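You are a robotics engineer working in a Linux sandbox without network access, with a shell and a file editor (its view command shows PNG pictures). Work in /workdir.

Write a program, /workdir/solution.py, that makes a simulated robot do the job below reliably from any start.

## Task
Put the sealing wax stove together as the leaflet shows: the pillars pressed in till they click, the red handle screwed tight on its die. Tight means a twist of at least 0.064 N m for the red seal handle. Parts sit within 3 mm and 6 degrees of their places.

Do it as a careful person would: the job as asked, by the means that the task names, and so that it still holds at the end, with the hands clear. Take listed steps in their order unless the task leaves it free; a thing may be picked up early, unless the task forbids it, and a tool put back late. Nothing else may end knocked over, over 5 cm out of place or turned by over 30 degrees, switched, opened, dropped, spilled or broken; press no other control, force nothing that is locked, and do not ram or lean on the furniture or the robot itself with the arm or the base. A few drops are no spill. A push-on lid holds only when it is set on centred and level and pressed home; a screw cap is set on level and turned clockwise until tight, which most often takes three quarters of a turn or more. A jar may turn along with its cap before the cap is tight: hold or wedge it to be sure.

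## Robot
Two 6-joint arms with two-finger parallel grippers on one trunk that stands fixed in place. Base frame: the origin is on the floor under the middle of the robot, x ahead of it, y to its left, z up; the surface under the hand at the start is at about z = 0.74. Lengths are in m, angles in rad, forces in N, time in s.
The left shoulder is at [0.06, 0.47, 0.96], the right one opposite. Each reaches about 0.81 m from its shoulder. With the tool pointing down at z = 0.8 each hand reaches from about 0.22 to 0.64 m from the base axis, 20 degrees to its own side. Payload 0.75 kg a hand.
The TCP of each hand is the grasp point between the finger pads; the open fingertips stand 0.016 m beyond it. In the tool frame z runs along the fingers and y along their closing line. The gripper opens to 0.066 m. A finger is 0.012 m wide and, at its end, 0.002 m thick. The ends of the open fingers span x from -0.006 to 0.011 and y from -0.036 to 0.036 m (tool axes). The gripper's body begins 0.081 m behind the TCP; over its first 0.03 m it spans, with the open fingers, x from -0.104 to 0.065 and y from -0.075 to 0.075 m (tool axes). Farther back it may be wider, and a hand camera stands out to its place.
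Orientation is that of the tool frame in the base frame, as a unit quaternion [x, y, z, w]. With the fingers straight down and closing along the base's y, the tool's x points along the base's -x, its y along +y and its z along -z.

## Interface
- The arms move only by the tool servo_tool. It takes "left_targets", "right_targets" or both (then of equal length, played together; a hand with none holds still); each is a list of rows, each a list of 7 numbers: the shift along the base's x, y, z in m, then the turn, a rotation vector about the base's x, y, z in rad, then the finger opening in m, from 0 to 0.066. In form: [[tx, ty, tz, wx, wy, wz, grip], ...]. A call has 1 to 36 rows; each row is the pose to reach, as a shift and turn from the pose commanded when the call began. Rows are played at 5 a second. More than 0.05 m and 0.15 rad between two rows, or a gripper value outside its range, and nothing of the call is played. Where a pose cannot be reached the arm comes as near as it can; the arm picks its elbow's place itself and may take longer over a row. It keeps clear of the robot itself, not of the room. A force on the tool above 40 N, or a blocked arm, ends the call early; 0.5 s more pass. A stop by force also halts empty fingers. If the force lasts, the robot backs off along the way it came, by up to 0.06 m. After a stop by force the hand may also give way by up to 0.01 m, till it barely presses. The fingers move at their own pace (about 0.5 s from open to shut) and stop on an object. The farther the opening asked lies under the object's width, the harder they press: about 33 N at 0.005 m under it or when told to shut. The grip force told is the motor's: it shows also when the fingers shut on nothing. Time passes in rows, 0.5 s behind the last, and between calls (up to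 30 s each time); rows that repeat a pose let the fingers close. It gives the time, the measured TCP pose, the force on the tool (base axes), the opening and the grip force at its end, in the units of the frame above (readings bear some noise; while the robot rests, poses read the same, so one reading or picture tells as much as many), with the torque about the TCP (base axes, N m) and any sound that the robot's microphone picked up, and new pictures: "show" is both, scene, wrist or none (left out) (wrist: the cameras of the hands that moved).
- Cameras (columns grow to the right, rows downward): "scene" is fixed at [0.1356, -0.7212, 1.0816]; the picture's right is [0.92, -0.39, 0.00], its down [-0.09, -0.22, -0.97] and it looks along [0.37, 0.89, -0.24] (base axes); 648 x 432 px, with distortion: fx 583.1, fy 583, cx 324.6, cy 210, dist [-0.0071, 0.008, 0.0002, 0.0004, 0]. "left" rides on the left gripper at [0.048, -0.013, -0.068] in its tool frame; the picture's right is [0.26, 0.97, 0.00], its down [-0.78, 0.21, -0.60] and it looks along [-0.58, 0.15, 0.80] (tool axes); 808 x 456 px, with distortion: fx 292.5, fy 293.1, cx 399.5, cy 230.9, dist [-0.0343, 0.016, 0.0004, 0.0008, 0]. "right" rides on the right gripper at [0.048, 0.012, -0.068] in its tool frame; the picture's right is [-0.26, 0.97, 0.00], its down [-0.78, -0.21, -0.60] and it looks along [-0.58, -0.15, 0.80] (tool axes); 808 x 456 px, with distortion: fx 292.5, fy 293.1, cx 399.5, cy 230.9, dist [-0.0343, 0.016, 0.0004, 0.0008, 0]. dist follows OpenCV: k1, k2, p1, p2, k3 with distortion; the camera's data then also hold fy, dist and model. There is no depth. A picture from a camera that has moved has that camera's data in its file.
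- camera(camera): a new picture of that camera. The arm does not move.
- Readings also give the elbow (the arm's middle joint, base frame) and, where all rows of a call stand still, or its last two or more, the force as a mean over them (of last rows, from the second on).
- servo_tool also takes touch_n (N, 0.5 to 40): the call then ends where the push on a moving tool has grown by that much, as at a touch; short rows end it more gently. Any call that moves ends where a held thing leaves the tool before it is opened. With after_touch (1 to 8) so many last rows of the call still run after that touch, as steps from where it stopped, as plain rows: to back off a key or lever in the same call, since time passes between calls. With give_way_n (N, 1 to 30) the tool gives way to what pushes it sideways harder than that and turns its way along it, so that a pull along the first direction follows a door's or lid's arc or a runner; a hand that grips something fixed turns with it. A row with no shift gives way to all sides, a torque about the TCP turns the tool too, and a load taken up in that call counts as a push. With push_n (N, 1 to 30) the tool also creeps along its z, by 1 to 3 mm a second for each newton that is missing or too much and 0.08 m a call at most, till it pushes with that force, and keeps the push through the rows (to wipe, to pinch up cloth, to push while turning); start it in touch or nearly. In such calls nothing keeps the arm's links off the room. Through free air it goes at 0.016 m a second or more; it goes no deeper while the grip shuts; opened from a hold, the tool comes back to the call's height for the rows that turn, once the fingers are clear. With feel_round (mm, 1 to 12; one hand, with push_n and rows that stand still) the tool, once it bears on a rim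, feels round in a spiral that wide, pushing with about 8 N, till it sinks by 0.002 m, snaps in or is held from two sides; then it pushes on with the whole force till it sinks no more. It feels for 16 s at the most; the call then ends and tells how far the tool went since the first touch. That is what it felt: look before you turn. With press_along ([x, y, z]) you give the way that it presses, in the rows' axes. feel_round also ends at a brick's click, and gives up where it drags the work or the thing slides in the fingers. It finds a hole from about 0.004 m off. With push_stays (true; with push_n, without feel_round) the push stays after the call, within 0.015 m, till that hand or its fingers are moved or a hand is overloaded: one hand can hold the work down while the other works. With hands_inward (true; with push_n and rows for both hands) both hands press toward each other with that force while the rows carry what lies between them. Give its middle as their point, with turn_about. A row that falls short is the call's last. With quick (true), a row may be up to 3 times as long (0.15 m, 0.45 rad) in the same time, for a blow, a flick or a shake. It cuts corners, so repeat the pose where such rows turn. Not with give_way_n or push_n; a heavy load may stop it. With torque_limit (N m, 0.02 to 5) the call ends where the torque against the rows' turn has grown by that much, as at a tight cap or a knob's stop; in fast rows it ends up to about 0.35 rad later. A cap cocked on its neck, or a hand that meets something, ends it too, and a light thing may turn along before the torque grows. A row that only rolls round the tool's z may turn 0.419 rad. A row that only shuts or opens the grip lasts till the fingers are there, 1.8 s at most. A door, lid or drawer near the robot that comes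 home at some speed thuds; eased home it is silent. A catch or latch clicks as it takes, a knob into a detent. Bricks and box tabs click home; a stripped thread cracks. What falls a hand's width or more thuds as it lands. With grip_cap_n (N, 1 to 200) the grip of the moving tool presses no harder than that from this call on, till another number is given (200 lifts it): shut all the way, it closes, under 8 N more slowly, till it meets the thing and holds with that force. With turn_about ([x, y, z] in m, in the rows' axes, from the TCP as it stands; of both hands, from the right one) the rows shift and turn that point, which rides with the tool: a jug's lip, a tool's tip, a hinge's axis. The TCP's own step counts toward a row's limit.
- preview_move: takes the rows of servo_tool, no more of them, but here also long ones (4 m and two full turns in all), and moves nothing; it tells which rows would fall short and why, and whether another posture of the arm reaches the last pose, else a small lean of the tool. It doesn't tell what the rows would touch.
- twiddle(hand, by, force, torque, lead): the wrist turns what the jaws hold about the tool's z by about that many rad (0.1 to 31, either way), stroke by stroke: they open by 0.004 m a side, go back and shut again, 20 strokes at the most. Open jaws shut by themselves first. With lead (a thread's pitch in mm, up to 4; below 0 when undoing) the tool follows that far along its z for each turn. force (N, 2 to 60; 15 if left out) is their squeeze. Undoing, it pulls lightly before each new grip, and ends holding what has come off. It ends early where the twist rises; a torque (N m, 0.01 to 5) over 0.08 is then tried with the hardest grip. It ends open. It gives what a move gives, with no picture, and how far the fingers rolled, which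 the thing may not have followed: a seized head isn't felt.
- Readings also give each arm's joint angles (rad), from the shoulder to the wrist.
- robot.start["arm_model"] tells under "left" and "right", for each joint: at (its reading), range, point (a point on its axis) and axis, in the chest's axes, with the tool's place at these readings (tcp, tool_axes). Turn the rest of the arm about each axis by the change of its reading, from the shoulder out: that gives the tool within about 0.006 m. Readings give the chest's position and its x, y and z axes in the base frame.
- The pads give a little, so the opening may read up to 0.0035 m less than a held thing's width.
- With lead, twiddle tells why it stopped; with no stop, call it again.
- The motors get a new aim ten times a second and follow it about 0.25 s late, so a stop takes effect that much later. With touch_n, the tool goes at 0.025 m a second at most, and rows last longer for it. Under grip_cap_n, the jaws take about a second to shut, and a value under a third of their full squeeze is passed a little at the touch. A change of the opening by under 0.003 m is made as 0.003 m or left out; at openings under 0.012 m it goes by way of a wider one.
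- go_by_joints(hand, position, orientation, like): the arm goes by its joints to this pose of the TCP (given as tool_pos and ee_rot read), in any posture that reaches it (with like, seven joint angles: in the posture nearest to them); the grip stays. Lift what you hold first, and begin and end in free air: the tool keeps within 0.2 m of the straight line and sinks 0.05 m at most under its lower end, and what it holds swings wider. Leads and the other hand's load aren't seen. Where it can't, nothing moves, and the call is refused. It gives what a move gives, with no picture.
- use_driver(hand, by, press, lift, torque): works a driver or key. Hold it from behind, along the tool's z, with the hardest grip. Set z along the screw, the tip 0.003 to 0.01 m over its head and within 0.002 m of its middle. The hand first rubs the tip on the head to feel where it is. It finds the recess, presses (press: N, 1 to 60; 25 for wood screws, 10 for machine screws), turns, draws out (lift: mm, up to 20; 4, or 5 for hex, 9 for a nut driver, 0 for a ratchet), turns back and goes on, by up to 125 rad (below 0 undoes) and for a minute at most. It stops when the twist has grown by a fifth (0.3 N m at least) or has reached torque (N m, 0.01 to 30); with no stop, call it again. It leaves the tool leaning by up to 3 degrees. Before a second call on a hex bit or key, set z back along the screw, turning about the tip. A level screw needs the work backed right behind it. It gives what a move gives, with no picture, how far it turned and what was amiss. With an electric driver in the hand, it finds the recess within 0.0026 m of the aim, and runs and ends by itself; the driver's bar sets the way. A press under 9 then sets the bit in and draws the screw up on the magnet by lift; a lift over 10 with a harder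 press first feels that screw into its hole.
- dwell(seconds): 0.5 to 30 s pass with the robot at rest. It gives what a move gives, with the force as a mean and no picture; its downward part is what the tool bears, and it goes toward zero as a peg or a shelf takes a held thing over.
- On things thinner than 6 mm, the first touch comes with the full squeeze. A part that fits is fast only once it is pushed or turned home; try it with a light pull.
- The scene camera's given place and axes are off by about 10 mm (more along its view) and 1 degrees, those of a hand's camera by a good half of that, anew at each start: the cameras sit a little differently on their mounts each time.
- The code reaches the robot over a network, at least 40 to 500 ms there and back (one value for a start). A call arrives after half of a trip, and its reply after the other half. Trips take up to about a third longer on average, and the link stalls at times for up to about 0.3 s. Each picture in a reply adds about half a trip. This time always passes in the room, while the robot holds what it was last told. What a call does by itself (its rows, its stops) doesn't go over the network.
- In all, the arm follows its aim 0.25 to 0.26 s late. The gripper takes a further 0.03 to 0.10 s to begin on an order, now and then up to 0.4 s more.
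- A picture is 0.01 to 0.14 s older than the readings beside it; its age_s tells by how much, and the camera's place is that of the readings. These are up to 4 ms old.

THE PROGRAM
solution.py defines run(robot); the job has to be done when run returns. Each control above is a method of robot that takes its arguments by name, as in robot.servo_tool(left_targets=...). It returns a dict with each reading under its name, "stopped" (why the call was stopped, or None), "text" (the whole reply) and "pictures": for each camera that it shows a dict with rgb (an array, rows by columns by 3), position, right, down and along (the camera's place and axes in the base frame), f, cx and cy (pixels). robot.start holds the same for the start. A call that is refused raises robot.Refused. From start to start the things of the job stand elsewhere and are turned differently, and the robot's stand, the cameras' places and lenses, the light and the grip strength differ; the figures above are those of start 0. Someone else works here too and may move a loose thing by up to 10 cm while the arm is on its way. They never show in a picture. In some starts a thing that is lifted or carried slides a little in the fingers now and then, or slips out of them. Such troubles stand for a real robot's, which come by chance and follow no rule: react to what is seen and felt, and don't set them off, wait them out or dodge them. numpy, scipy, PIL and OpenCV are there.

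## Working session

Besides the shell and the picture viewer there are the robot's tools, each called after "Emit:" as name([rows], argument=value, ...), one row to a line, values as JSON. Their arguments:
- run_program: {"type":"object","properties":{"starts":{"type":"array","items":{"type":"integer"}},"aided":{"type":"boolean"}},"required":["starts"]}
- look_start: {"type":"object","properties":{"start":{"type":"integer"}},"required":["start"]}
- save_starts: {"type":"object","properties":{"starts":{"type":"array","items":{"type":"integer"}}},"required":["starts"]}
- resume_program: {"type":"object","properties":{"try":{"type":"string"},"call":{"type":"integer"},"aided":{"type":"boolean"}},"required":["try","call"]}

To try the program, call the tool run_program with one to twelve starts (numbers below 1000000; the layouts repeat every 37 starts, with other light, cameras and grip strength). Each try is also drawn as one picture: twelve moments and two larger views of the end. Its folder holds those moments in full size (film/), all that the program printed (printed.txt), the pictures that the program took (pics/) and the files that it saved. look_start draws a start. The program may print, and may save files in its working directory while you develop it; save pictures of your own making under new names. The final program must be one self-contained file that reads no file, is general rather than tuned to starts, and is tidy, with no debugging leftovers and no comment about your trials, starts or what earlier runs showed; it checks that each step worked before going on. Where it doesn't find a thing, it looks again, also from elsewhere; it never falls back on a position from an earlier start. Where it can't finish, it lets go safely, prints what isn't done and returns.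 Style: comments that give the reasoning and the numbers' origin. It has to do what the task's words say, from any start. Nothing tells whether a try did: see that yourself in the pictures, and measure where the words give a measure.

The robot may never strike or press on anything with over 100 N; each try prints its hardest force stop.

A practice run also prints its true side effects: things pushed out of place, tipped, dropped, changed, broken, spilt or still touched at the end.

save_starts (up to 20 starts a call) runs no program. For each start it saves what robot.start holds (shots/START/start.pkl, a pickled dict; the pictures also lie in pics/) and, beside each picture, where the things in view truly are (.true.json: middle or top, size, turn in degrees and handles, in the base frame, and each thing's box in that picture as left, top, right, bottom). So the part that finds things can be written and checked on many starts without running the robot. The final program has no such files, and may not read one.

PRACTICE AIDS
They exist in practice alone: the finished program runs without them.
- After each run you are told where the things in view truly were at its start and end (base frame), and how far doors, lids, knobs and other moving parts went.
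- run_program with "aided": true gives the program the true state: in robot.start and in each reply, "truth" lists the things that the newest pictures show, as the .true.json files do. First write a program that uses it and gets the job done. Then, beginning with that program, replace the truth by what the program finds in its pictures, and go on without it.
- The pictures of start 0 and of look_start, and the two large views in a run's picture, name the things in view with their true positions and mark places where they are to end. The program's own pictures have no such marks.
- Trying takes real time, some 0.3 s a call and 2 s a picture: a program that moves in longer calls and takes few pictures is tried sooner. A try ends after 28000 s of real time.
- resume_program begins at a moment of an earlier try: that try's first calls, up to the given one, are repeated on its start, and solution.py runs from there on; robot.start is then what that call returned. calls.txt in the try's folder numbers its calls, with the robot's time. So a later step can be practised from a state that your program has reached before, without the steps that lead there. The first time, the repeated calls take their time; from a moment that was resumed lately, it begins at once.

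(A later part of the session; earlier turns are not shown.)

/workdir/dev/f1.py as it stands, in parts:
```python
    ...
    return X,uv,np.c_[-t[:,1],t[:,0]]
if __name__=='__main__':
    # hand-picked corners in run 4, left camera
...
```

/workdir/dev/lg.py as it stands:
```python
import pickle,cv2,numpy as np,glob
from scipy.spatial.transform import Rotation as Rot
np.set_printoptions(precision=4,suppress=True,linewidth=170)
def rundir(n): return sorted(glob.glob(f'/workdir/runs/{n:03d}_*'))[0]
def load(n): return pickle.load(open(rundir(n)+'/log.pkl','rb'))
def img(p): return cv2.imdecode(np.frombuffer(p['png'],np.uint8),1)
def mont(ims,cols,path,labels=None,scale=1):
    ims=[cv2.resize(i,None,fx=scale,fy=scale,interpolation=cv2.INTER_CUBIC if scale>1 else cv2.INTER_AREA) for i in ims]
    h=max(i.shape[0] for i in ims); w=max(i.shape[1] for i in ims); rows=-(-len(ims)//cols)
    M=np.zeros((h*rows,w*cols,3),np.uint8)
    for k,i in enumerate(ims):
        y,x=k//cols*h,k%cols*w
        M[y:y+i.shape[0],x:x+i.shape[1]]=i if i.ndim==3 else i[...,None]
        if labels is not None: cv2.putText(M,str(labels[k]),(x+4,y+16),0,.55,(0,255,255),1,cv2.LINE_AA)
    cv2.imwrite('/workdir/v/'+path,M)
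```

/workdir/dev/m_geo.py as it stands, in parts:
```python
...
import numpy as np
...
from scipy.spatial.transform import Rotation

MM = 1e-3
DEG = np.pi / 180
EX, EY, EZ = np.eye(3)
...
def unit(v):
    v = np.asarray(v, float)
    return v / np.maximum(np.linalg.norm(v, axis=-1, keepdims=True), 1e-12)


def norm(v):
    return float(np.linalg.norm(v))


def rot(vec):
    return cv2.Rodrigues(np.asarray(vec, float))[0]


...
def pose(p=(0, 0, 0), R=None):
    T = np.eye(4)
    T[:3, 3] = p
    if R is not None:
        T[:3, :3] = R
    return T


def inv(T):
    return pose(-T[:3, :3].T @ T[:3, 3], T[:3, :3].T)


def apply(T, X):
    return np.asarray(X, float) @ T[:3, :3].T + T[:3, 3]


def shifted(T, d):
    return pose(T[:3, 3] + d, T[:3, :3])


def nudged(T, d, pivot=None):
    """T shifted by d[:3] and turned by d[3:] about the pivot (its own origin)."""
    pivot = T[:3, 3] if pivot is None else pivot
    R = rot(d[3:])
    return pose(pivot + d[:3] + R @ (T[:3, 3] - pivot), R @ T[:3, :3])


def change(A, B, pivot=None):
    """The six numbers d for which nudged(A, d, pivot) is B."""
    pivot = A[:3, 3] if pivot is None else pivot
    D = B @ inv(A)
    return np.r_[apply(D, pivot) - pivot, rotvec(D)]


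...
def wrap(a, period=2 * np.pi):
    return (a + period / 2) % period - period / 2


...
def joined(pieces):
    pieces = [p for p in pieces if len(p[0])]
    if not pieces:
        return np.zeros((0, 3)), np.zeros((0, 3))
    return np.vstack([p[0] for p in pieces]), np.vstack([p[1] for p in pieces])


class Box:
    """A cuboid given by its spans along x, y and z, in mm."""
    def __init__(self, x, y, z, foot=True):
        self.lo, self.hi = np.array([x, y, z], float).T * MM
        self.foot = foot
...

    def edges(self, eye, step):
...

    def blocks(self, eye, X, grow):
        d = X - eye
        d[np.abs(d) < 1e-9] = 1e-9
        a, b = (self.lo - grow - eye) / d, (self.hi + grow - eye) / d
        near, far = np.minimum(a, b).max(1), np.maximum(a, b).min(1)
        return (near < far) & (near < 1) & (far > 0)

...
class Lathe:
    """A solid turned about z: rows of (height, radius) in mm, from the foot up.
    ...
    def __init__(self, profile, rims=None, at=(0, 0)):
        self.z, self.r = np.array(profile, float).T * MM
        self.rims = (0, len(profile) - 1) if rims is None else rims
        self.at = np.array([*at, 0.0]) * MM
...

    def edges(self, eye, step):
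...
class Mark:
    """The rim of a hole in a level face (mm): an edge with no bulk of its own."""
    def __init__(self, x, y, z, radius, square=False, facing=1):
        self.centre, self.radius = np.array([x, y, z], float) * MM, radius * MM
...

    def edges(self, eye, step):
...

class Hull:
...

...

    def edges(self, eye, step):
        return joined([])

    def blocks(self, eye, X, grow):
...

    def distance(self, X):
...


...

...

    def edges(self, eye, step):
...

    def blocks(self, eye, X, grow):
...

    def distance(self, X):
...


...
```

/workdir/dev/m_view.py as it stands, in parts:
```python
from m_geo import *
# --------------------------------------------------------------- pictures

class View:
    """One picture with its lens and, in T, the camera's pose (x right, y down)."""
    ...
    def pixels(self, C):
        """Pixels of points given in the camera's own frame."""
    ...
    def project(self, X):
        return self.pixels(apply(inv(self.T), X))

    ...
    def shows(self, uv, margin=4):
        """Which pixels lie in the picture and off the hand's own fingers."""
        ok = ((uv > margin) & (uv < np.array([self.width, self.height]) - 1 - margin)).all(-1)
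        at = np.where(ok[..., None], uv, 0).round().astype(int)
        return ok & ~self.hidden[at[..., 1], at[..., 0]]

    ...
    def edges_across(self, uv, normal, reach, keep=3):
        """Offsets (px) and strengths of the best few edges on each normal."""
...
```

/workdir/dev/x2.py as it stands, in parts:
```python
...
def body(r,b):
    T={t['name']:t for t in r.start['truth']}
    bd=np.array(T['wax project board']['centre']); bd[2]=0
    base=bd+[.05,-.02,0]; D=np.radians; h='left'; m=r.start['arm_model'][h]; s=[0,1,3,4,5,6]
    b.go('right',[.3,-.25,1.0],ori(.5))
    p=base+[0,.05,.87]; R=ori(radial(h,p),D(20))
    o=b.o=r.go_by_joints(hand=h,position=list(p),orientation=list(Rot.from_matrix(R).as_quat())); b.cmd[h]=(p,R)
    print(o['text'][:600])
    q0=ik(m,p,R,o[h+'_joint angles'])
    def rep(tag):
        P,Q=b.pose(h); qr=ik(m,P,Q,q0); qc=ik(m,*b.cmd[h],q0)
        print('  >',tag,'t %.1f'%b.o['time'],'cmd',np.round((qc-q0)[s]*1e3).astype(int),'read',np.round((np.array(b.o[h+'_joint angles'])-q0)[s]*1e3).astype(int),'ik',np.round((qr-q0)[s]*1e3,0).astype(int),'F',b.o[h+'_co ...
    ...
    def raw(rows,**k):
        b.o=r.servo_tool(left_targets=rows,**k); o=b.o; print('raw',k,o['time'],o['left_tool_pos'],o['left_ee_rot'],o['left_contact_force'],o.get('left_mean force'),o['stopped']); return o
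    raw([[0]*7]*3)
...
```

```bash
cd /workdir; d=$(ls -d runs/* | tail -1); echo $d; grep -v '^left t' $d/printed.txt | grep -v -e '^right_' -e '^chest' -e elbow | cut -c1-200 | head -62
```

```text
runs/005_start2
right t 2.1 cmd [ 0.3  -0.25  1.  ] err [-0.6 -0.6  1.8] [ 0.27  0.78 -0.05] F [7.6, 7.6, 3.3] [-0.24, 0.1, 0.04] g 0.0661 None
time: 3.9
left_tool_pos: [0.5011, 0.0856, 0.8608]
left_ee_rot: [0.344, 0.925, -0.056, 0.148]
left_contact_force: [-11.3, 8.7, 1.7]
left_torque: [0.18, 0.13, 0.02]
left_grip_width: 0.0661
left_finger_force: 0.0
left_joint angles: [0.717, 0.705, 0.0, 1.204, 0.0, 0.916, 0.003]
  > start t 3.9 cmd [0 0 0 0 0 0] read [-2  7 14  0 11  4] ik [-3  6 14  0 11  4] F [-11.3, 8.7, 1.7] None
  > dwell t 5.8 cmd [0 0 0 0 0 0] read [-2  9 11  0 10  4] ik [-3  8 12 -1  9  5] F [-9.9, 9.3, 1.2] [-10.41, 9.26, 1.4]
  > dwell t 9.6 cmd [0 0 0 0 0 0] read [-2 11  9  0 10  4] ik [-3  9 12  1  7  4] F [-8.0, 5.9, 2.8] [-8.66, 7.75, 1.22]
  > dwell t 18.4 cmd [0 0 0 0 0 0] read [-2 12  6  0  8  4] ik [-2 12  6  1  9  5] F [-4.4, 4.3, 0.8] [-6.23, 5.41, 1.49]
  > stair t 19.5 cmd [ 3  6 -6  6  6  6] read [ 4 12  6  2  8  4] ik [ 3 12  7  2  7  5] F [-9.0, 7.1, 1.9] None
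  > stair t 20.5 cmd [  6  12 -12  12  12  12] read [ 4 19  4 12 10 11] ik [ 3 19  2 11 12 13] F [-12.0, 9.2, -0.1] None
  > stair t 21.7 cmd [  9  18 -18  18  18  18] read [ 7 25 -1 19 13 15] ik [ 6 25 -2 17 15 15] F [-11.5, 11.5, 0.0] None
  > stair t 22.8 cmd [ 12  24 -24  24  24  24] read [11 28 -8 24 18 18] ik [  9  29 -10  23  20  20] F [-7.5, 5.9, 2.4] None
  > stair t 23.7 cmd [ 15  30 -30  30  30  30] read [ 12  40 -19  26  30  31] ik [ 12  41 -22  27  33  30] F [-11.6, 12.0, 1.5] None
  > stair t 24.7 cmd [ 18  36 -36  36  36  36] read [ 18  44 -21  31  32  31] ik [ 16  44 -21  33  33  29] F [-11.4, 10.2, 1.3] None
  > stair t 25.9 cmd [ 21  42 -42  42  42  42] read [ 21  51 -26  38  37  41] ik [ 20  51 -28  39  41  41] F [-11.5, 11.1, 0.4] None
  > stair t 26.9 cmd [ 24  48 -48  48  48  48] read [ 23  56 -31  45  43  41] ik [ 22  55 -33  47  42  41] F [-11.9, 10.4, 0.5] None
  > stair t 27.8 cmd [ 21  42 -42  42  42  42] read [ 23  56 -33  45  44  41] ik [ 22  56 -35  45  46  40] F [-5.4, 6.4, 2.0] None
  > stair t 28.8 cmd [ 18  36 -36  36  36  36] read [ 19  56 -33  38  41  41] ik [ 20  55 -32  36  41  43] F [2.1, -3.6, 0.0] None
  > stair t 29.9 cmd [ 15  30 -30  30  30  30] read [ 18  56 -24  35  32  32] ik [ 16  55 -24  36  33  30] F [9.2, -9.7, -1.3] None
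  > stair t 30.9 cmd [ 12  24 -24  24  24  24] read [ 16  56 -15  30  20  22] ik [ 14  55 -16  29  21  23] F [12.8, -11.7, -2.7] None
  > stair t 31.9 cmd [  9  18 -18  18  18  18] read [ 11  54 -14  23  18  20] ik [ 10  55 -14  22  18  20] F [13.1, -11.5, -3.6] None
  > stair t 32.9 cmd [  6  12 -12  12  12  12] read [  7  54 -14  17  18  10] ik [  6  54 -14  20  18   8] F [10.9, -10.0, -4.7] None
  > stair t 34.0 cmd [ 3  6 -6  6  6  6] read [ 7 47 -7  9 10 10] ik [ 6 48 -9  9 12  7] F [15.2, -13.5, -3.9] None
  > stair t 34.9 cmd [0 0 0 0 0 0] read [ 2 40  2  5  1 -4] ik [ 2 38  4  3 -1 -2] F [14.7, -14.1, -3.9] None
  > stair t 35.9 cmd [-3 -6  6 -6 -6 -6] read [-2 37  4 -3  1 -4] ik [-2 37  3 -4  2 -4] F [9.3, -7.9, -5.1] None
  > stair t 37.2 cmd [ -6 -12  12 -12 -12 -12] read [ -3  26  18 -10 -11 -15] ik [ -4  26  17 -13 -11 -11] F [15.1, -12.6, -3.2] None
  > stair t 38.3 cmd [ -9 -18  18 -18 -18 -18] read [ -5  21  23 -16 -20 -16] ik [ -6  21  21 -15 -18 -17] F [15.6, -12.9, -4.0] None
  > stair t 39.3 cmd [-12 -24  24 -24 -24 -24] read [-12  16  25 -17 -20 -29] ik [-12  16  25 -19 -21 -27] F [13.3, -11.4, -4.8] None
  > stair t 40.3 cmd [-15 -30  30 -30 -30 -30] read [-14   7  35 -26 -31 -29] ik [-14   7  36 -24 -31 -30] F [14.5, -13.5, -3.7] None
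  > stair t 41.3 cmd [-18 -36  36 -36 -36 -36] read [-19   5  37 -26 -31 -43] ik [-19   5  35 -28 -29 -42] F [12.7, -11.2, -5.0] None
  > stair t 42.4 cmd [-21 -42  42 -42 -42 -42] read [-19  -5  46 -37 -41 -43] ik [-19  -5  47 -37 -41 -42] F [14.1, -13.3, -3.7] None
  > stair t 43.4 cmd [-24 -48  48 -48 -48 -48] read [-21  -7  47 -45 -41 -44] ik [-22  -8  48 -43 -42 -47] F [10.5, -10.2, -4.5] None
  > stair t 44.4 cmd [-21 -42  42 -42 -42 -42] read [-21  -7  47 -45 -43 -44] ik [-23  -8  48 -43 -42 -47] F [13.9, -12.4, -3.6] None
  > stair t 45.4 cmd [-18 -36  36 -36 -36 -36] read [-17  -9  49 -42 -38 -34] ik [-18  -7  48 -43 -38 -34] F [2.0, -2.8, -2.9] None
  > stair t 46.4 cmd [-15 -30  30 -30 -30 -30] read [-17  -9  49 -35 -36 -34] ik [-18  -9  49 -32 -37 -35] F [-1.7, 1.5, -3.1] None
  > stair t 47.4 cmd [-12 -24  24 -24 -24 -24] read [-10  -9  40 -30 -24 -22] ik [-12  -8  39 -30 -23 -21] F [-7.6, 6.9, -0.8] None
  > stair t 48.4 cmd [ -9 -18  18 -18 -18 -18] read [-10  -9  37 -21 -20 -20] ik [-12  -9  38 -20 -21 -21] F [-9.8, 8.2, -1.3] None
  > stair t 49.4 cmd [ -6 -12  12 -12 -12 -12] read [ -7  -3  25 -17 -10 -11] ik [ -7  -4  25 -17 -10  -9] F [-12.3, 10.2, 0.6] None
  > stair t 50.4 cmd [-3 -6  6 -6 -6 -6] read [ -5   0  23 -10  -6  -9] ik [ -5  -2  24 -11  -7 -10] F [-11.0, 9.1, 0.9] None
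  > stair t 51.5 cmd [0 0 0 0 0 0] read [-2  5 20 -5 -4  1] ik [-2  3 22 -5 -7  1] F [-11.2, 10.9, 0.2] None
  > dwell t 53.3 cmd [0 0 0 0 0 0] read [-2  5 18 -2 -3  1] ik [-2  4 19 -1 -5 -1] F [-10.9, 9.2, 1.2] [-10.39, 9.07, 0.45]
  > dwell t 57.1 cmd [0 0 0 0 0 0] read [-2  7 16 -2 -3  1] ik [-2  5 18 -2 -4  0] F [-8.0, 6.4, -0.1] [-8.88, 7.85, 0.57]
  > over t 60.3 cmd [ -24  -12  284    0 -271    0] read [ -24   -3  281    0 -264   -2] ik [ -25   -4  282    1 -267   -4] F [1.1, -0.7, 4.1] [1.55, -1.7, 3.76]
time: 62.9
left_tool_pos: [0.4844, 0.1165, 0.7846]
left_ee_rot: [0.337, 0.926, -0.057, 0.16]
left_contact_force: [0.5, -1.0, 1.7]
left_torque: [0.09, 0.01, -0.08]
left_grip_width: 0.0
left_finger_force: 26.1
left_joint angles: [0.695, 0.716, 0.0, 1.477, 0.0, 0.611, -0.003]
left joints allow a turn about the tool's z of: [2.967, -2.967]
stopped in row 9 (left hand): the force on the tool changed by as much as was asked; the commanded pose now lies on the row's line, as far along as the tool got
raw {} 64.2 [0.4844, 0.1165, 0.7846] [0.337, 0.926, -0.057, 0.16] [0.9, 0.0, 0.0] [0.26, -0.16, 0.79] None
raw {} 65.2 [0.4842, 0.1166, 0.7847] [0.337, 0.926, -0.057, 0.159] [3.2, -3.2, -3.5] None None
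raw {} 66.2 [0.4828, 0.1178, 0.7844] [0.337, 0.927, -0.055, 0.154] [2.8, -2.1, -5.8] None None
raw {} 67.2 [0.4821, 0.1184, 0.7854] [0.337, 0.927, -0.055, 0.152] [7.9, -7.7, -7.1] None None
```

```bash
cd /workdir/dev; python3 - <<'E'
s=open('m_geo.py').read()
s=s.replace("from scipy.spatial.transform import Rotation\n","from scipy.spatial import ConvexHull\nfrom scipy.spatial.transform import Rotation\n")
s=s.replace("""        self.foot = foot
""","""        self.foot = foot
        self.centre, self.span = (self.lo + self.hi) / 2, norm(self.hi - self.lo) / 2
""")
s=s.replace("""        self.at = np.array([*at, 0.0]) * MM
""","""        self.at = np.array([*at, 0.0]) * MM
        self.centre = self.at + (self.z[0] + self.z[-1]) / 2 * EZ
        self.span = np.hypot((self.z[-1] - self.z[0]) / 2, self.r.max())
""")
s=s.replace("""        self.square, self.facing = square, facing
""","""        self.square, self.facing, self.span = square, facing, 0.0
""")
i=s.index("    def blocks(self, eye, X, grow):\n        return np.zeros")
s=s[:i].rstrip()+'''


class Hull:
    """The convex hull of some corners (mm); it hides and collides, but is not matched."""

    def __init__(self, corners):
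        self.corners = np.array(corners, float) * MM
        planes = np.unique(ConvexHull(self.corners).equations.round(7), axis=0)
        self.normals, self.offsets = planes[:, :3], planes[:, 3]
        self.centre = self.corners.mean(0)
        self.span = np.linalg.norm(self.corners - self.centre, axis=1).max()

    def edges(self, eye, step):
        return joined([])

    def blocks(self, eye, X, grow):
        rate = (X - eye) @ self.normals.T
        rate[np.abs(rate) < 1e-9] = 1e-9
        t = (grow - self.offsets - self.normals @ eye) / rate
        return np.where(rate < 0, t, 0).max(1).clip(0) < np.where(rate > 0, t, 1).min(1).clip(None, 1)

    def distance(self, X):
        return (X @ self.normals.T + self.offsets).max(-1)


class Placed:
    """A solid moved to another pose within its body."""

    def __init__(self, solid, T):
        self.solid, self.T, self.back = solid, T, inv(T)
        self.centre, self.span = apply(T, solid.centre), solid.span

    def edges(self, eye, step):
        X, T = self.solid.edges(apply(self.back, eye), step)
        return apply(self.T, X), T @ self.T[:3, :3].T

    def blocks(self, eye, X, grow):
        return self.solid.blocks(apply(self.back, eye), apply(self.back, X), grow)

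    def distance(self, X):
        return self.solid.distance(apply(self.back, X))


class Body:
    """Solids that move together, with their pose T in the work frame."""

    def __init__(self, name, solids, T=None):
        self.name, self.solids = name, solids
        self.bulk = [s for s in solids if s.span > 0]
        self.T = np.eye(4) if T is None else T

    def edges(self, eye, step):
        """Edge points and tangents that face the eye, hidden or not."""
        X, T = joined([s.edges(apply(inv(self.T), eye), step) for s in self.solids])
        return apply(self.T, X), T @ self.T[:3, :3].T

    def blocks(self, eye, X, grow=-0.15 * MM):
        """Which points it hides; it is shrunk a little so as not to hide its own skin."""
        back = inv(self.T)
        eye, X = apply(back, eye), apply(back, X)
        sight = unit(X - eye)
        hit = np.zeros(len(X), bool)
        for s in self.bulk:
            to = s.centre - eye
            near = to @ to - (sight @ to) ** 2 < (s.span + abs(grow)) ** 2
            if near.any():
                hit[near] |= s.blocks(eye, X[near], grow)
        return hit

    def distance(self, X):
        X = apply(inv(self.T), X)
        return np.min([s.distance(X) for s in self.bulk], axis=0)
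'''
open('m_geo.py','w').write(s)
E
cat > m_model.py <<'E'
from m_view import *
# ------------------------------------------------------------------ the kit
# The work frame has its origin on the felt under the middle of the walnut base,
# x away from the robot, y to its left, z up.  All sizes are the kit's own, in mm,
# measured from close-up pictures.

BASE_TOP = 18
STOVE = (0, 50)
CORNERS = [(21, -21), (21, 21), (-21, -21), (-21, 21)]
POCKET = (-25, -70)
FORK = (0, -22)
RACK_SLOTS = [(-10, 210), (-80, 210), (-10, 270), (-80, 270)]
HOB_RAILS = (-140, 110)
STAND = (30, -240)
FELT = ((-205, 105), (-315, 355))
TABLE = -7


def fixtures():
    """What is fixed on the project board; the cameras find their place by it."""
    sx, sy = STOVE
    base = [Box((-50, 50), (-100, 100), (0, BASE_TOP), foot=False),
            Mark(sx, sy, BASE_TOP, 19.55), Mark(*POCKET, BASE_TOP, 12.6, square=True)]
    base += [Mark(sx + x, sy + y, BASE_TOP, 3.2) for x, y in CORNERS]
    fork = [Lathe([(BASE_TOP, 3), (58, 3)], rims=(), at=FORK),
            Box((-10, 10), (-25, -19), (58, 61)),
            Box((-10, -7), (-25, -19), (61, 73)), Box((7, 10), (-25, -19), (61, 73))]
    rails = [Box((-175, -105), (110 + y - 3, 110 + y + 3), (0, 12), foot=False) for y in (-11, 11)]
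    return [Body("base", base), Body("fork", fork), Body("rails", rails),
            Body("felt", [Box(*FELT, (-0.01, 0), foot=False)]),
            Body("rack", [Box((-105, 15), (185, 295), (0, 11), foot=False)]),
            Body("stand", [Box((10, 50), (-260, -220), (0, 14), foot=False), Mark(*STAND, 14, 9.35)]),
            Body("rest", [Box((-135, -105), (-210, -200), (0, 11), foot=False)])]


def shape_of(kind):
    """A part's solids; its origin is the middle of its foot, z up when assembled."""
    if kind == "pillar":
        return [Lathe([(0, 2.8), (8, 2.8)], rims=(0,)), Lathe([(8, 6), (52, 6)]),
                Lathe([(52, 2.8), (60, 2.8)], rims=(1,))]
    if kind == "tea light":
        return [Lathe([(0, 19), (16, 19)])]
    if kind == "hob":
        marks = [Mark(x, y, z, r, facing=f) for z, f in ((0, -1), (5, 1))
                 for x, y, r in [(0, 0, 13.4)] + [(x, y, 3.6) for x, y in CORNERS]]
        return [Box((-28, 28), (-28, 28), (0, 5))] + marks
    if kind == "die":
        return [Box((-12, 12), (-12, 12), (0, 18)), Lathe([(18, 3.8), (27, 3.8)], rims=(1,))]
    if kind == "handle":
        return [Lathe([(0, 6.5), (10, 6.5), (21, 7), (42, 13), (55, 14), (64, 10), (68, 3)], rims=(0, 1))]
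    lying = pose((0, 0, 16 * MM), rot(90 * DEG * EY))
    return [Lathe([(0, 7), (10, 16)]), Mark(0, 0, 10, 11.5),
            Placed(Lathe([(45, 4), (48, 6), (103, 6), (106, 4)], rims=(0,)), lying)]


# ----------------------------------------------------------------- the hand
# Tool frame, mm.  A finger is a wedge: its end is 9.6 wide about x = 2.6 and it
# widens and thickens towards the palm.  y counts from its inner face.

PAD_X = 2.6 * MM
FINGER = [(7.5, 0, 16), (-2.2, 0, 16), (7.5, 2.3, 16), (-2.2, 2.3, 16),
          (24, 4.4, -30), (-18.7, 4.4, -30), (14.9, 17.5, -20), (-9.6, 17.5, -20)]
FINGER_LINES = [((7.47, -0.17, 16), (-2.17, -0.17, 16), 0.15, 0.85, 8),
                ((-2.17, -0.17, 16), (-18.66, 4.37, -30), 0.04, 1.0, 50),
                ((7.47, 2.27, 16), (14.85, 17.48, -20), 0.06, 0.9, 50)]


def on_finger(points, side, opening):
    """Points of one finger (mm, from its inner face) in the tool frame (m)."""
    return (np.array(points, float) * MM + opening / 2 * EY) * (1, side, 1)
E
cat > m_fit.py <<'E'
from m_model import *
# ------------------------------------------------- fitting shapes to pictures

def spread(shift, turn):
    """Covariance of a pose from its sigmas in mm and degrees (one or three each)."""
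    return np.diag(np.r_[np.ones(3) * np.multiply(shift, MM), np.ones(3) * np.multiply(turn, DEG)] ** 2)


def visible_edges(view, bodies, blockers, spacing=5):
    """Edge samples of these bodies that the view shows, about `spacing` px apart."""
    pieces = []
    for body in bodies:
        near = max(min(body.distance(view.eye[None])[0], 0.6), 0.06)
        pieces.append(body.edges(view.eye, near * spacing / view.focal[0]))
    X, T = joined(pieces)
    ok = (apply(inv(view.T), X)[:, 2] > 0.02) & view.shows(view.project(X))
    X, T = X[ok], T[ok]
    for body in list(bodies) + [b for b in blockers if b not in bodies]:
        if len(X):
            ok = ~body.blocks(view.eye, X)
            X, T = X[ok], T[ok]
    return X, T


class Matches:
    """Model edge points in one view, each with the picture's edges near it."""

    def __init__(self, view, X, T, reach):
        self.view, self.X, self.uv = view, X, view.project(X)
        along = unit(view.project(X + 1e-4 * T) - self.uv)
        self.normal = np.c_[-along[:, 1], along[:, 0]]
        self.offset, strength = view.edges_across(self.uv, self.normal, reach)
        # Grain makes steps of up to 4 % of the brightness; real edges mostly over 20 %.
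        self.trust = np.clip((strength - 0.04) / 0.16, 0, 1)

    def across(self, X):
        return ((self.view.project(X) - self.uv) * self.normal).sum(-1)

    def weigh(self, D, pivot, scale):
        """Residuals, robust weights and Jacobian, with the model moved by D."""
        X = apply(D, self.X)
        at = self.across(X[None] + np.vstack([np.zeros(3), 1e-5 * np.eye(3)])[:, None])
        slope = (at[1:] - at[0]).T / 1e-5
        miss = self.offset - at[0][:, None]
        weight = self.trust / (1 + (miss / scale) ** 2) ** 2
        best = weight.argmax(1)[:, None]
        miss, weight = (np.take_along_axis(a, best, 1)[:, 0] for a in (miss, weight))
        return miss, weight, np.c_[slope, np.cross(X - pivot, slope)]


class Fit:
    """What a fit found: its information matrix, and how many samples met an edge."""

    def __init__(self, info, hits, count):
        self.info, self.hits, self.count = info, hits, count
        self.share = hits / max(count, 1)


# Edges are found to about 0.3 px, but some ten neighbours err alike.
EDGE_VARIANCE = 0.3 ** 2 * 10


def fit_pose(views, sample, mover, prior, cov, reaches, pivot):
    """Move mover.T, a body or the one view's camera, till the edges agree.

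    sample(view) gives the model's edge points; prior and cov (about the pivot)
    hold the pose in the directions that the pictures leave open.
    """
    is_camera = mover is views[0]
    stiffness = np.linalg.inv(cov)
    result = Fit(np.zeros((6, 6)), 0, 0)
    for reach in reaches:
        found = [(view, *sample(view)) for view in views]
        found = [Matches(*f, reach) for f in found if len(f[1])]
        if not found:
            return Fit(np.zeros((6, 6)), 0, 0)
        start = mover.T
        for scale in np.array([0.6, 0.45, 0.35, 0.35]) * reach:
            D = np.eye(4) if is_camera else mover.T @ inv(start)
            miss, weight, J = (np.concatenate(a) for a in zip(*(m.weigh(D, pivot, scale) for m in found)))
            J = -J if is_camera else J
            weighted = J.T * weight / (EDGE_VARIANCE * max(1.0, scale) ** 2)
            info = weighted @ J
            pull = weighted @ miss + stiffness @ change(mover.T, prior, pivot)
            mover.T = nudged(mover.T, np.linalg.solve(info + stiffness, pull), pivot)
        result = Fit(info, weight.sum(), len(weight))
    return result


def edge_field(view, blur):
    """Per pixel, how strongly and which way edges run, for coarse searches."""
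    g = cv2.GaussianBlur(view.rgb, (0, 0), blur)
    level = 25 + g.mean(2, keepdims=True)
    gx, gy = (cv2.Sobel(g, -1, *d) * blur / 8 / level for d in ((1, 0), (0, 1)))
    field = np.dstack([(gx * gx).sum(2), (gx * gy).sum(2), (gy * gy).sum(2)])
    field /= field[..., :1] + field[..., 2:] + 0.06 ** 2
    field[view.hidden] = 0
    return field


def field_scores(view, field, X, T):
    """For each row of edge points X with tangents T, the agreement with the field."""
    uv = view.project(X)
    t = unit(view.project(X + 1e-4 * T) - uv)
    tx, ty = t[..., 0], t[..., 1]
    uv = uv.astype(np.float32)
    f = cv2.remap(field, uv[..., 0], uv[..., 1], cv2.INTER_LINEAR)
    # Edges along the tangent count in full, crossing ones by half against it.
    return (f[..., 0] * (ty * ty - tx * tx / 2) - f[..., 1] * 3 * tx * ty
            + f[..., 2] * (tx * tx - ty * ty / 2)).sum(-1)


def likely_poses(views, sample, mover, cov, pivot, blur, tries=3000, keep=4):
    """Draw poses around mover.T as cov spreads them; return the best few."""
    is_camera = mover is views[0]
    draws = np.random.default_rng(0).multivariate_normal(np.zeros(6), cov, tries)
    draws[0] = 0
    R = Rotation.from_rotvec(draws[:, 3:]).as_matrix()
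    score = np.zeros(tries)
    for view in views:
        X, T = (a[::max(1, len(a) // 150)] for a in sample(view))
        if not len(X):
            continue
        if is_camera:
            X, T = (X - pivot - draws[:, None, :3]) @ R + pivot, T @ R
        else:
            X, T = (X - pivot) @ R.swapaxes(1, 2) + pivot + draws[:, None, :3], T @ R.swapaxes(1, 2)
        score += field_scores(view, edge_field(view, blur), X, T)
    return [nudged(mover.T, draws[k], pivot) for k in np.argsort(-score)[:keep]]


def best_fit(views, sample, mover, starts, cov, reaches, pivot):
    """Fit from each of several starting poses and keep the one that meets most edges."""
    prior, tried = mover.T, []
    for T in starts:
        mover.T = T
        fit = fit_pose(views, sample, mover, prior, cov, reaches, pivot)
        tried.append((fit, mover.T))
    fit, mover.T = max(tried, key=lambda t: t[0].hits * t[0].share)
    return fit


def finger_edges(opening):
    X, T = [], []
    for side in (-1, 1):
        for a, b, first, last, count in FINGER_LINES:
            a, b = on_finger([a, b], side, opening)
            X.append(a + np.linspace(first, last, count)[:, None] * (b - a))
            T.append(np.tile(unit(b - a), (count, 1)))
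    return np.vstack(X), np.vstack(T)


def find_mount(view, told, opening):
    """Where the camera sits on the hand, from the outline of the open fingers."""
    view.T = told
    X, T = finger_edges(opening)
    uv = view.project(X[::3])
    t = unit(view.project(X[::3] + 1e-4 * T[::3]) - uv)
    normal = np.c_[-t[:, 1], t[:, 0]]
    inside = view.project(np.array([on_finger((2, 6, -3), np.sign(y), opening) for y in X[::3, 1]]))
    normal *= np.sign(((uv - inside) * normal).sum(1))[:, None]
    light = np.log(cv2.GaussianBlur(view.rgb, (0, 0), 1.5).max(2) + 15)

    def lit(uv):
        uv = uv.astype(np.float32)
        return cv2.remap(light, uv[..., 0], uv[..., 1], cv2.INTER_LINEAR, borderMode=cv2.BORDER_REPLICATE)

    # The black fingers are darker than all behind them; mounts are off by some 6 mm.
    shift = np.zeros(3)
    for span, step, gap in ((21, 1.5, 5), (2, 0.5, 2)):
        grid = np.arange(-span, span + 0.1, step) * MM
        grid = np.stack(np.meshgrid(grid, grid, grid), -1).reshape(-1, 3) + shift
        uv = view.project(X[None, ::3] - grid[:, None])
        shift = grid[np.clip(lit(uv + gap * normal) - lit(uv - gap * normal), -0.6, 0.6).mean(1).argmax()]
    view.T = shifted(told, shift)
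    fit = fit_pose([view], lambda v: (X, T), view, told, spread(6, 0.6), (6, 4, 2), told[:3, 3])
    return view.T, fit.share


def finger_mask(view, mount, opening):
    """The pixels that the hand's own fingers cover, with a margin of 4 px."""
    mask = np.zeros((view.height, view.width), np.uint8)
    wedge = np.array(FINGER)
    wedge = np.vstack([wedge[:4], wedge[:4] + 1.6 * (wedge[4:] - wedge[:4])])
    rows = wedge[:4] + np.linspace(0, 1, 30)[:, None, None] * (wedge[4:] - wedge[:4])
    for side in (-1, 1):
        C = apply(inv(mount), on_finger(rows.reshape(-1, 3), side, opening))
        uv = view.pixels(C[(np.abs(C[:, :2]) < 2.9 * C[:, 2:]).all(1)])
        cv2.fillConvexPoly(mask, cv2.convexHull(uv.round().astype(np.int32)), 1)
    return cv2.dilate(mask, np.ones((9, 9), np.uint8)) > 0
E
cat > t1.py <<'E'
from lg import *
from m_fit import *
import time
def toolpose(o,h): return pose(o[h+'_tool_pos'],Rot.from_quat(o[h+'_ee_rot']).as_matrix())
L=load(4); ims=[]
for h,ks in(('left',(5,2,3,4)),('right',(10,7,8,9))):
    for k in ks:
        p=dict(L[k][2]['pictures'][h]); p['rgb']=img(p)[:,:,::-1]; v=View(p); w=L[k][2][h+'_grip_width']
        if k==ks[0]:
            told=inv(toolpose(L[k][2],h))@v.told; t=time.time(); M,q=find_mount(v,told,w); print(change(told,M),q,time.time()-t)
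        m=finger_mask(v,M,w); im=(255*(img(p)/255)**.6).astype(np.uint8); im[m]=im[m]*.6+np.array([0,0,100]); ims.append(im)
mont(ims,4,'a.png',scale=.45)
E
python3 t1.py
```

```text
[-0.0065  0.0094  0.0086  0.0082 -0.0109 -0.0051] 0.9379976782097456 0.5686967372894287
[ 0.0007  0.0014 -0.0025  0.002   0.0107 -0.0058] 0.9213364258397628 0.30237340927124023
```

View /workdir/v/a.png

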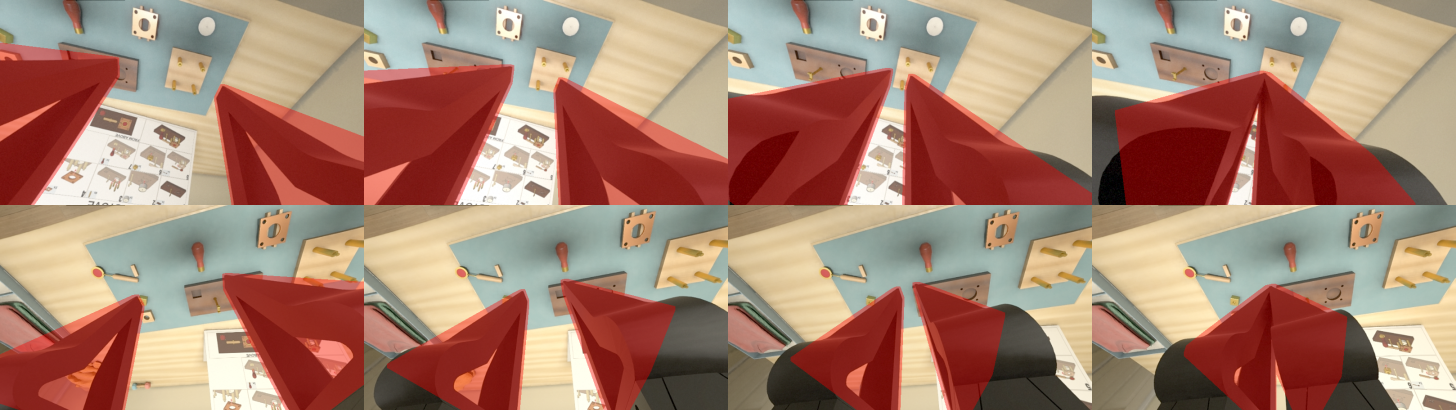

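```bash
cd /workdir/dev; cat > m_kin.py <<'E'
from m_fit import *
# ------------------------------------------------------------ the arm's build
# Six joints, all right-handed: waist (z), shoulder (y), elbow (y), forearm (z),
# wrist (y), roll (z).  At zero the arm points straight up.

def turn_y(a):
    c, s = np.cos(a), np.sin(a)
    return np.array([[c, 0, s], [0, 1, 0], [-s, 0, c]])


def turn_z(a):
    c, s = np.cos(a), np.sin(a)
    return np.array([[c, -s, 0], [s, c, 0], [0, 0, 1]])


def leaning(heading, lean, roll=0.0):
    """Tool axes with the fingers leaning from straight down towards the heading."""
    return turn_z(heading) @ turn_y(np.pi - lean) @ turn_z(roll)


class Chain:
    """Forward and inverse kinematics of one arm, in the robot's base frame."""

    def __init__(self, model, chest):
        point = np.array(model["point"], float)
        self.shoulder = point[1] + chest
        upper = point[3] - point[1]
        self.upper = norm(upper)
        self.fore = norm(point[5] - point[3])
        self.hand = norm(model["tcp"] - point[5])
        # The upper arm is cranked: its line leans ahead of the shoulder's reading.
        ahead = np.cross(unit(model["axis"][1]), EZ)
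        self.crank = np.arctan2(upper @ ahead, upper[2]) - model["at"][1]
        self.limits = np.array(model["range"], float)[[0, 1, 3, 4, 5, 6]]

    def frames(self, q):
        """The tool's pose, and each joint's axis and a point on it."""
        waist = turn_z(q[0])
        elbow = self.shoulder + waist @ turn_y(q[1] + self.crank)[:, 2] * self.upper
        fore = waist @ turn_y(q[1] + q[2])
        wrist = elbow + fore[:, 2] * self.fore
        rolled = fore @ turn_z(q[3])
        R = rolled @ turn_y(q[4]) @ turn_z(q[5])
        axes = np.array([EZ, waist[:, 1], waist[:, 1], fore[:, 2], rolled[:, 1], R[:, 2]])
        points = np.array([self.shoulder, self.shoulder, elbow, wrist, wrist, wrist])
        return pose(wrist + R[:, 2] * self.hand, R), axes, points

    def forward(self, q):
        return self.frames(q)[0]

    def jacobian(self, q):
        T, axes, points = self.frames(q)
        return np.vstack([np.cross(axes, T[:3, 3] - points).T, axes.T])

    def inverse(self, T, like=None):
        """Joint angles for a tool pose, elbow up; a far wrist is drawn in to full stretch."""
        to = T[:3, 3] - T[:3, 2] * self.hand - self.shoulder
        a, b = self.upper, self.fore
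        d = min(norm(to), a + b - 1e-6)
        bend = np.arccos(np.clip((d * d - a * a - b * b) / (2 * a * b), -1, 1))
        lift = np.arctan2(b * np.sin(bend), a + b * np.cos(bend))
        q1 = np.arctan2(to[1], to[0])
        q2 = np.arctan2(np.hypot(to[0], to[1]), to[2]) - lift - self.crank
        q3 = bend + self.crank
        R = (turn_z(q1) @ turn_y(q2 + q3)).T @ T[:3, :3]
        q4, q5 = np.arctan2(R[1, 2], R[0, 2]), np.arccos(np.clip(R[2, 2], -1, 1))
        q6 = np.arctan2(R[2, 1], -R[2, 0])
        near = 0.0 if like is None else like[3]
        if abs(wrap(q4 - near)) > np.pi / 2:
            q4, q5, q6 = wrap(q4 + np.pi), -q5, wrap(q6 + np.pi)
        return np.array([q1, q2, q3, q4, q5, q6])

    def levers(self, q):
        """Gravity's pull on each joint, as a share of its pull on the stretched arm."""
        T, axes, points = self.frames(q)
        # Rough shares of the arm's weight: at the elbow, the wrist and mid-hand.
        weights = ((0.40, points[2], 2), (0.35, points[3], 3), (0.25, (points[3] + T[:3, 3]) / 2, 6))
        torque = np.zeros(6)
        for share, place, joints in weights:
            torque[:joints] += share * (np.cross(place - points[:joints], -EZ) * axes[:joints]).sum(1)
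        return torque / np.array([1, 0.5, 0.2, 0.025, 0.025, 1])


class PoseError:
    """A Kalman filter for how far the hand truly lies from where it is read.

    The error is a sum of: an offset at each joint; a shift and turn fixed in the
    room; one fixed in the hand; bending and play under gravity; and a rest that
    is forgotten as the arm moves on.  The sigmas follow the robot's data sheet
    (some millimetres and 2 to 6 degrees in all).
    """

    SIGMA = np.r_[[0.008] * 3, [0.035] * 3, [0.006] * 3, [0.004] * 3, [0.001] * 3, [0.006] * 3,
                  [0.008] * 2, [0.02] * 2, [0.012] * 2]
    REST = np.array([0.0015, 0.0012, 0.0012, 0.007, 0.004, 0.007])

    def __init__(self, chain, q):
        self.chain, self.q = chain, q
        self.state = np.zeros(len(self.SIGMA) + 6)
        self.cov = np.diag(np.r_[self.SIGMA, self.REST] ** 2)

    def kept(self, q):
        return np.exp(-norm(q - self.q) / 0.5)

    def design(self, q):
        J, R, lever = self.chain.jacobian(q), self.chain.forward(q)[:3, :3], self.chain.levers(q)
        return np.hstack([J, np.eye(6), np.kron(np.eye(2), R), J[:, 1:5] * lever[1:5],
                          J[:, 3:5] * np.tanh(lever[3:5] / 0.1), J])

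    def at(self, q):
        """The error at these joint angles, as a change of pose about the TCP."""
        state = self.state.copy()
        state[-6:] *= self.kept(q)
        return self.design(q) @ state

    def advance(self, q):
        """Follow the arm to q; returns the covariance of the error there."""
        keep = np.r_[np.ones(len(self.SIGMA)), np.full(6, 0.97 * self.kept(q))]
        self.state = keep * self.state
        self.cov = np.outer(keep, keep) * self.cov
        self.cov[-6:, -6:] += np.diag((1 - keep[-6:] ** 2) * self.REST ** 2)
        self.q = q
        H = self.design(q)
        return H @ self.cov @ H.T + spread(0.2, 0.08)

    def correct(self, seen, info):
        """Take in a picture: `seen` is the fitted error, with this filter as its prior."""
        H = self.design(self.q)
        prior = H @ self.cov @ H.T + spread(0.2, 0.08)
        gain = self.cov @ H.T @ np.linalg.inv(prior)
        after = np.linalg.inv(np.linalg.inv(prior) + info)
        self.state = self.state + gain @ (seen - H @ self.state)
        self.cov = self.cov - gain @ (prior - after) @ gain.T
E
cat > t2.py <<'E'
from lg import *
from m_kin import *
import time
def toolpose(o,h): return pose(o[h+'_tool_pos'],Rot.from_quat(o[h+'_ee_rot']).as_matrix())
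def mkview(o,h):
    p=dict(o['pictures'][h]); p['rgb']=img(p)[:,:,::-1]; return View(p)
U=np.repeat([MM,DEG],3)
if __name__=='__main__':
  L=load(4); st=L[0][2]; O=pose([.505,.03,.747]); B=fixtures()
  B+=[Body('p',shape_of('pillar'),pose(np.array([x,y,3])*MM)) for x,y in RACK_SLOTS]+[Body('hob',shape_of('hob'),pose(np.array([*HOB_RAILS,12])*MM))]
  for h in('left','right'):
    ch=Chain(st['arm_model'][h],np.array(st['chest position'])); print(ch.upper,ch.fore,ch.hand,ch.crank,ch.inverse(toolpose(st,h)),st[h+'_joint angles'])
    v=mkview(st,h); M,_=find_mount(v,inv(toolpose(st,h))@v.told,.066); E=PoseError(ch,ch.inverse(toolpose(st,h)))
    for k,(n,kw,o,t) in enumerate(L):
        if t!='view' or h+'_targets' not in kw or h not in o.get('pictures',{}): continue
        t0=time.time(); v=mkview(o,h); v.hidden=finger_mask(v,M,.066); Tr=inv(O)@toolpose(o,h); q=ch.inverse(toolpose(o,h)); cov=E.advance(q)
        T0=nudged(Tr,E.at(q)); v.T=T0@M; piv=T0[:3,3]; smp=lambda v:visible_edges(v,B,[])
        sg=np.sqrt(np.diag(cov))/U
        if sg[3:].max()>.8: f=best_fit([v],smp,v,likely_poses([v],smp,v,cov,piv,3),cov,(12,6,3,2),piv)
        else: f=fit_pose([v],smp,v,v.T,cov,(8,4,2),piv)
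        T=v.T@inv(M); E.correct(change(Tr,T),f.info)
        print(k,'%d %.2f'%(f.count,f.share),'innov',np.round(change(T0,T)/U,1),'sig',np.round(sg,1),'%.2fs'%(time.time()-t0))
E
python3 t2.py
```

```text
0.3058855995302819 0.30000058333276625 0.19972536143414535 0.19593422872279245 [-0.7088  0.1251  1.4132  0.0011  1.6174 -0.7068] [0.71, 0.127, 0.0, 1.41, 0.0, 1.621, 0.705]
12 717 0.76 innov [-0.7  1.6  0.6 -0.3  0.9 -0.9] sig [9.8 9.6 7.6 2.  2.2 2.2] 0.45s
13 702 0.72 innov [ 0.1 -0.4 -0.  -0.   0.   0. ] sig [1.3 1.4 1.  0.3 0.3 0.5] 0.06s
14 814 0.74 innov [ 0.4  0.2 -0.3  0.   0.1 -0.1] sig [0.9 0.9 0.5 0.2 0.2 0.3] 0.06s
15 1010 0.68 innov [-0.   0.2 -0.1  0.1  0.1 -0. ] sig [1.4 1.3 0.7 0.3 0.3 0.4] 0.07s
16 1040 0.66 innov [ 0.2  0.1 -0.1  0.1 -0.1 -0. ] sig [1.  1.  0.6 0.3 0.3 0.4] 0.08s
17 534 0.78 innov [ 0.   0.1 -0.6 -0.   0.1 -0. ] sig [2.1 2.  1.4 0.6 0.6 0.5] 0.06s
18 568 0.83 innov [-0.4  0.1 -0.1  0.   0.  -0.1] sig [1.1 1.1 0.8 0.3 0.3 0.4] 0.06s
19 458 0.76 innov [ 0.1 -0.5 -0.1  0.  -0.2 -0. ] sig [0.8 0.9 0.6 0.2 0.2 0.3] 0.06s
20 406 0.74 innov [-0.1  0.   0.1 -0.   0.  -0. ] sig [0.8 0.9 0.6 0.3 0.2 0.3] 0.06s
21 634 0.73 innov [0.9 0.6 0.  0.1 0.  0. ] sig [1.8 2.  1.1 0.5 0.5 0.5] 0.06s
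22 788 0.65 innov [ 0.7 -0.6  0.1  0.  -0.1 -0.1] sig [1.8 1.7 1.  0.5 0.5 0.5] 0.06s
23 743 0.62 innov [-0.3  0.2 -0.2  0.  -0.1  0. ] sig [1.2 1.2 0.9 0.4 0.4 0.4] 0.07s
24 710 0.65 innov [ 0.   0.   0.2 -0.1  0.   0. ] sig [0.9 0.9 0.8 0.3 0.3 0.3] 0.06s
25 483 0.73 innov [ 0.  -0.  -0.2  0.  -0.  -0. ] sig [1.3 1.3 1.1 0.4 0.4 0.4] 0.06s
26 603 0.76 innov [-0.2 -0.  -0.4 -0.   0.2 -0.1] sig [1.3 1.3 1.1 0.4 0.4 0.4] 0.06s
27 500 0.74 innov [-0.2 -0.2 -0.1 -0.   0.1 -0.1] sig [1.3 1.3 1.1 0.4 0.4 0.4] 0.06s
28 69 0.98 innov [-0.1  0.  -0.1  0.1  0.  -0.1] sig [1.7 1.8 1.4 0.7 0.6 0.4] 0.05s
29 828 0.67 innov [ 0.3  0.1 -0.4  0.1 -0.  -0. ] sig [1.3 1.5 0.9 0.4 0.4 0.5] 0.07s
54 824 0.69 innov [ 0.3  0.1  0.1 -0.   0.   0.1] sig [1.1 1.2 0.6 0.3 0.3 0.5] 0.08s
55 760 0.75 innov [-0.  -0.1  0.2 -0.  -0.  -0. ] sig [0.9 0.9 0.5 0.2 0.2 0.4] 0.07s
56 835 0.70 innov [ 0.1  0.1 -0.1  0.1  0.   0. ] sig [1.  1.1 0.5 0.3 0.3 0.4] 0.07s
0.30584474819751273 0.30004448003587736 0.19973317200705543 0.19584402720287641 [0.9722 0.606  0.8212 0.0003 1.7316 0.9662] [0.972, 0.606, 0.0, 0.822, 0.002, 1.733, 0.965]
30 774 0.80 innov [-0.6 -2.5 -1.2 -0.7  0.4  1.3] sig [10.  10.   9.1  2.2  2.2  2.1] 0.47s
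31 578 0.69 innov [ 0.8 -0.5 -0.4  0.  -0.1  0. ] sig [1.4 1.4 1.1 0.4 0.4 0.5] 0.05s
32 596 0.70 innov [-0.  -0.5 -0.2  0.1  0.1 -0. ] sig [0.8 0.8 0.7 0.2 0.2 0.3] 0.06s
33 423 0.71 innov [ 0.2  0.8 -0.1  0.1 -0.   0.2] sig [2.  2.  1.2 0.6 0.6 0.5] 0.06s
34 455 0.65 innov [ 0.5  0.1  0.1 -0.  -0.1 -0.1] sig [1.7 1.8 1.1 0.5 0.5 0.5] 0.06s
35 593 0.68 innov [-0.  -0.1 -0.1  0.  -0.1  0. ] sig [1.4 1.4 1.  0.4 0.4 0.5] 0.06s
36 1094 0.71 innov [ 0.3 -0.3  0.3 -0.   0.   0.1] sig [1.5 1.5 1.  0.4 0.4 0.5] 0.08s
37 244 0.80 innov [-0.1  0.6 -0.2  0.1  0.  -0.2] sig [2.  1.5 1.4 0.4 0.4 0.5] 0.05s
38 215 0.81 innov [ 0.7 -0.1  0.1 -0.1 -0.1 -0. ] sig [1.1 1.  0.7 0.3 0.3 0.4] 0.05s
39 146 0.81 innov [ 0.   0.2  0.2  0.1 -0.  -0.1] sig [1.4 1.3 0.8 0.3 0.3 0.5] 0.05s
40 475 0.76 innov [ 0.7 -0.3  0.1  0.1  0.1 -0.1] sig [1.4 1.4 0.7 0.3 0.4 0.5] 0.06s
41 246 0.82 innov [-0.5  0.5 -0.2  0.1  0.1 -0.1] sig [1.2 1.3 0.8 0.3 0.3 0.5] 0.05s
42 598 0.76 innov [ 0.2  0.1 -0.4 -0.  -0.   0.1] sig [1.5 1.3 0.9 0.3 0.4 0.4] 0.06s
43 560 0.77 innov [ 0.4 -0.3 -0.5 -0.  -0.   0.1] sig [1.1 0.9 0.7 0.2 0.3 0.3] 0.06s
44 343 0.94 innov [ 0.2 -0.  -0.3 -0.1  0.   0.1] sig [1.5 1.3 0.8 0.3 0.4 0.5] 0.05s
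45 625 0.86 innov [ 0.9 -0.3 -0.4 -0.  -0.1  0.1] sig [1.5 1.3 0.8 0.4 0.4 0.5] 0.06s
46 576 0.74 innov [-0.2  0.1 -0.4 -0.   0.   0. ] sig [1.5 1.3 0.8 0.3 0.4 0.4] 0.06s
47 234 0.94 innov [0.  0.4 0.5 0.1 0.  0. ] sig [1.1 1.3 0.7 0.3 0.3 0.4] 0.05s
48 167 0.91 innov [ 0.3 -0.1  0.4 -0.1 -0.  -0. ] sig [0.9 1.  0.6 0.3 0.2 0.4] 0.05s
49 203 0.85 innov [ 0.1 -0.   0.2  0.1 -0.   0. ] sig [1.2 1.3 0.7 0.4 0.3 0.5] 0.05s
50 594 0.74 innov [ 0.4  0.2  0.6  0.1 -0.   0.1] sig [1.2 1.4 0.7 0.3 0.3 0.5] 0.06s
51 247 0.91 innov [ 0.1  0.4  0.4  0.1 -0.  -0. ] sig [1.2 1.4 0.7 0.4 0.3 0.5] 0.05s
52 294 0.88 innov [-0.1  0.4  0.6  0.1  0.   0. ] sig [0.9 1.2 0.7 0.3 0.3 0.4] 0.05s
53 498 0.79 innov [-0.7  0.4 -0.4  0.   0.2  0.1] sig [1.4 1.5 1.  0.4 0.4 0.4] 0.06s
```

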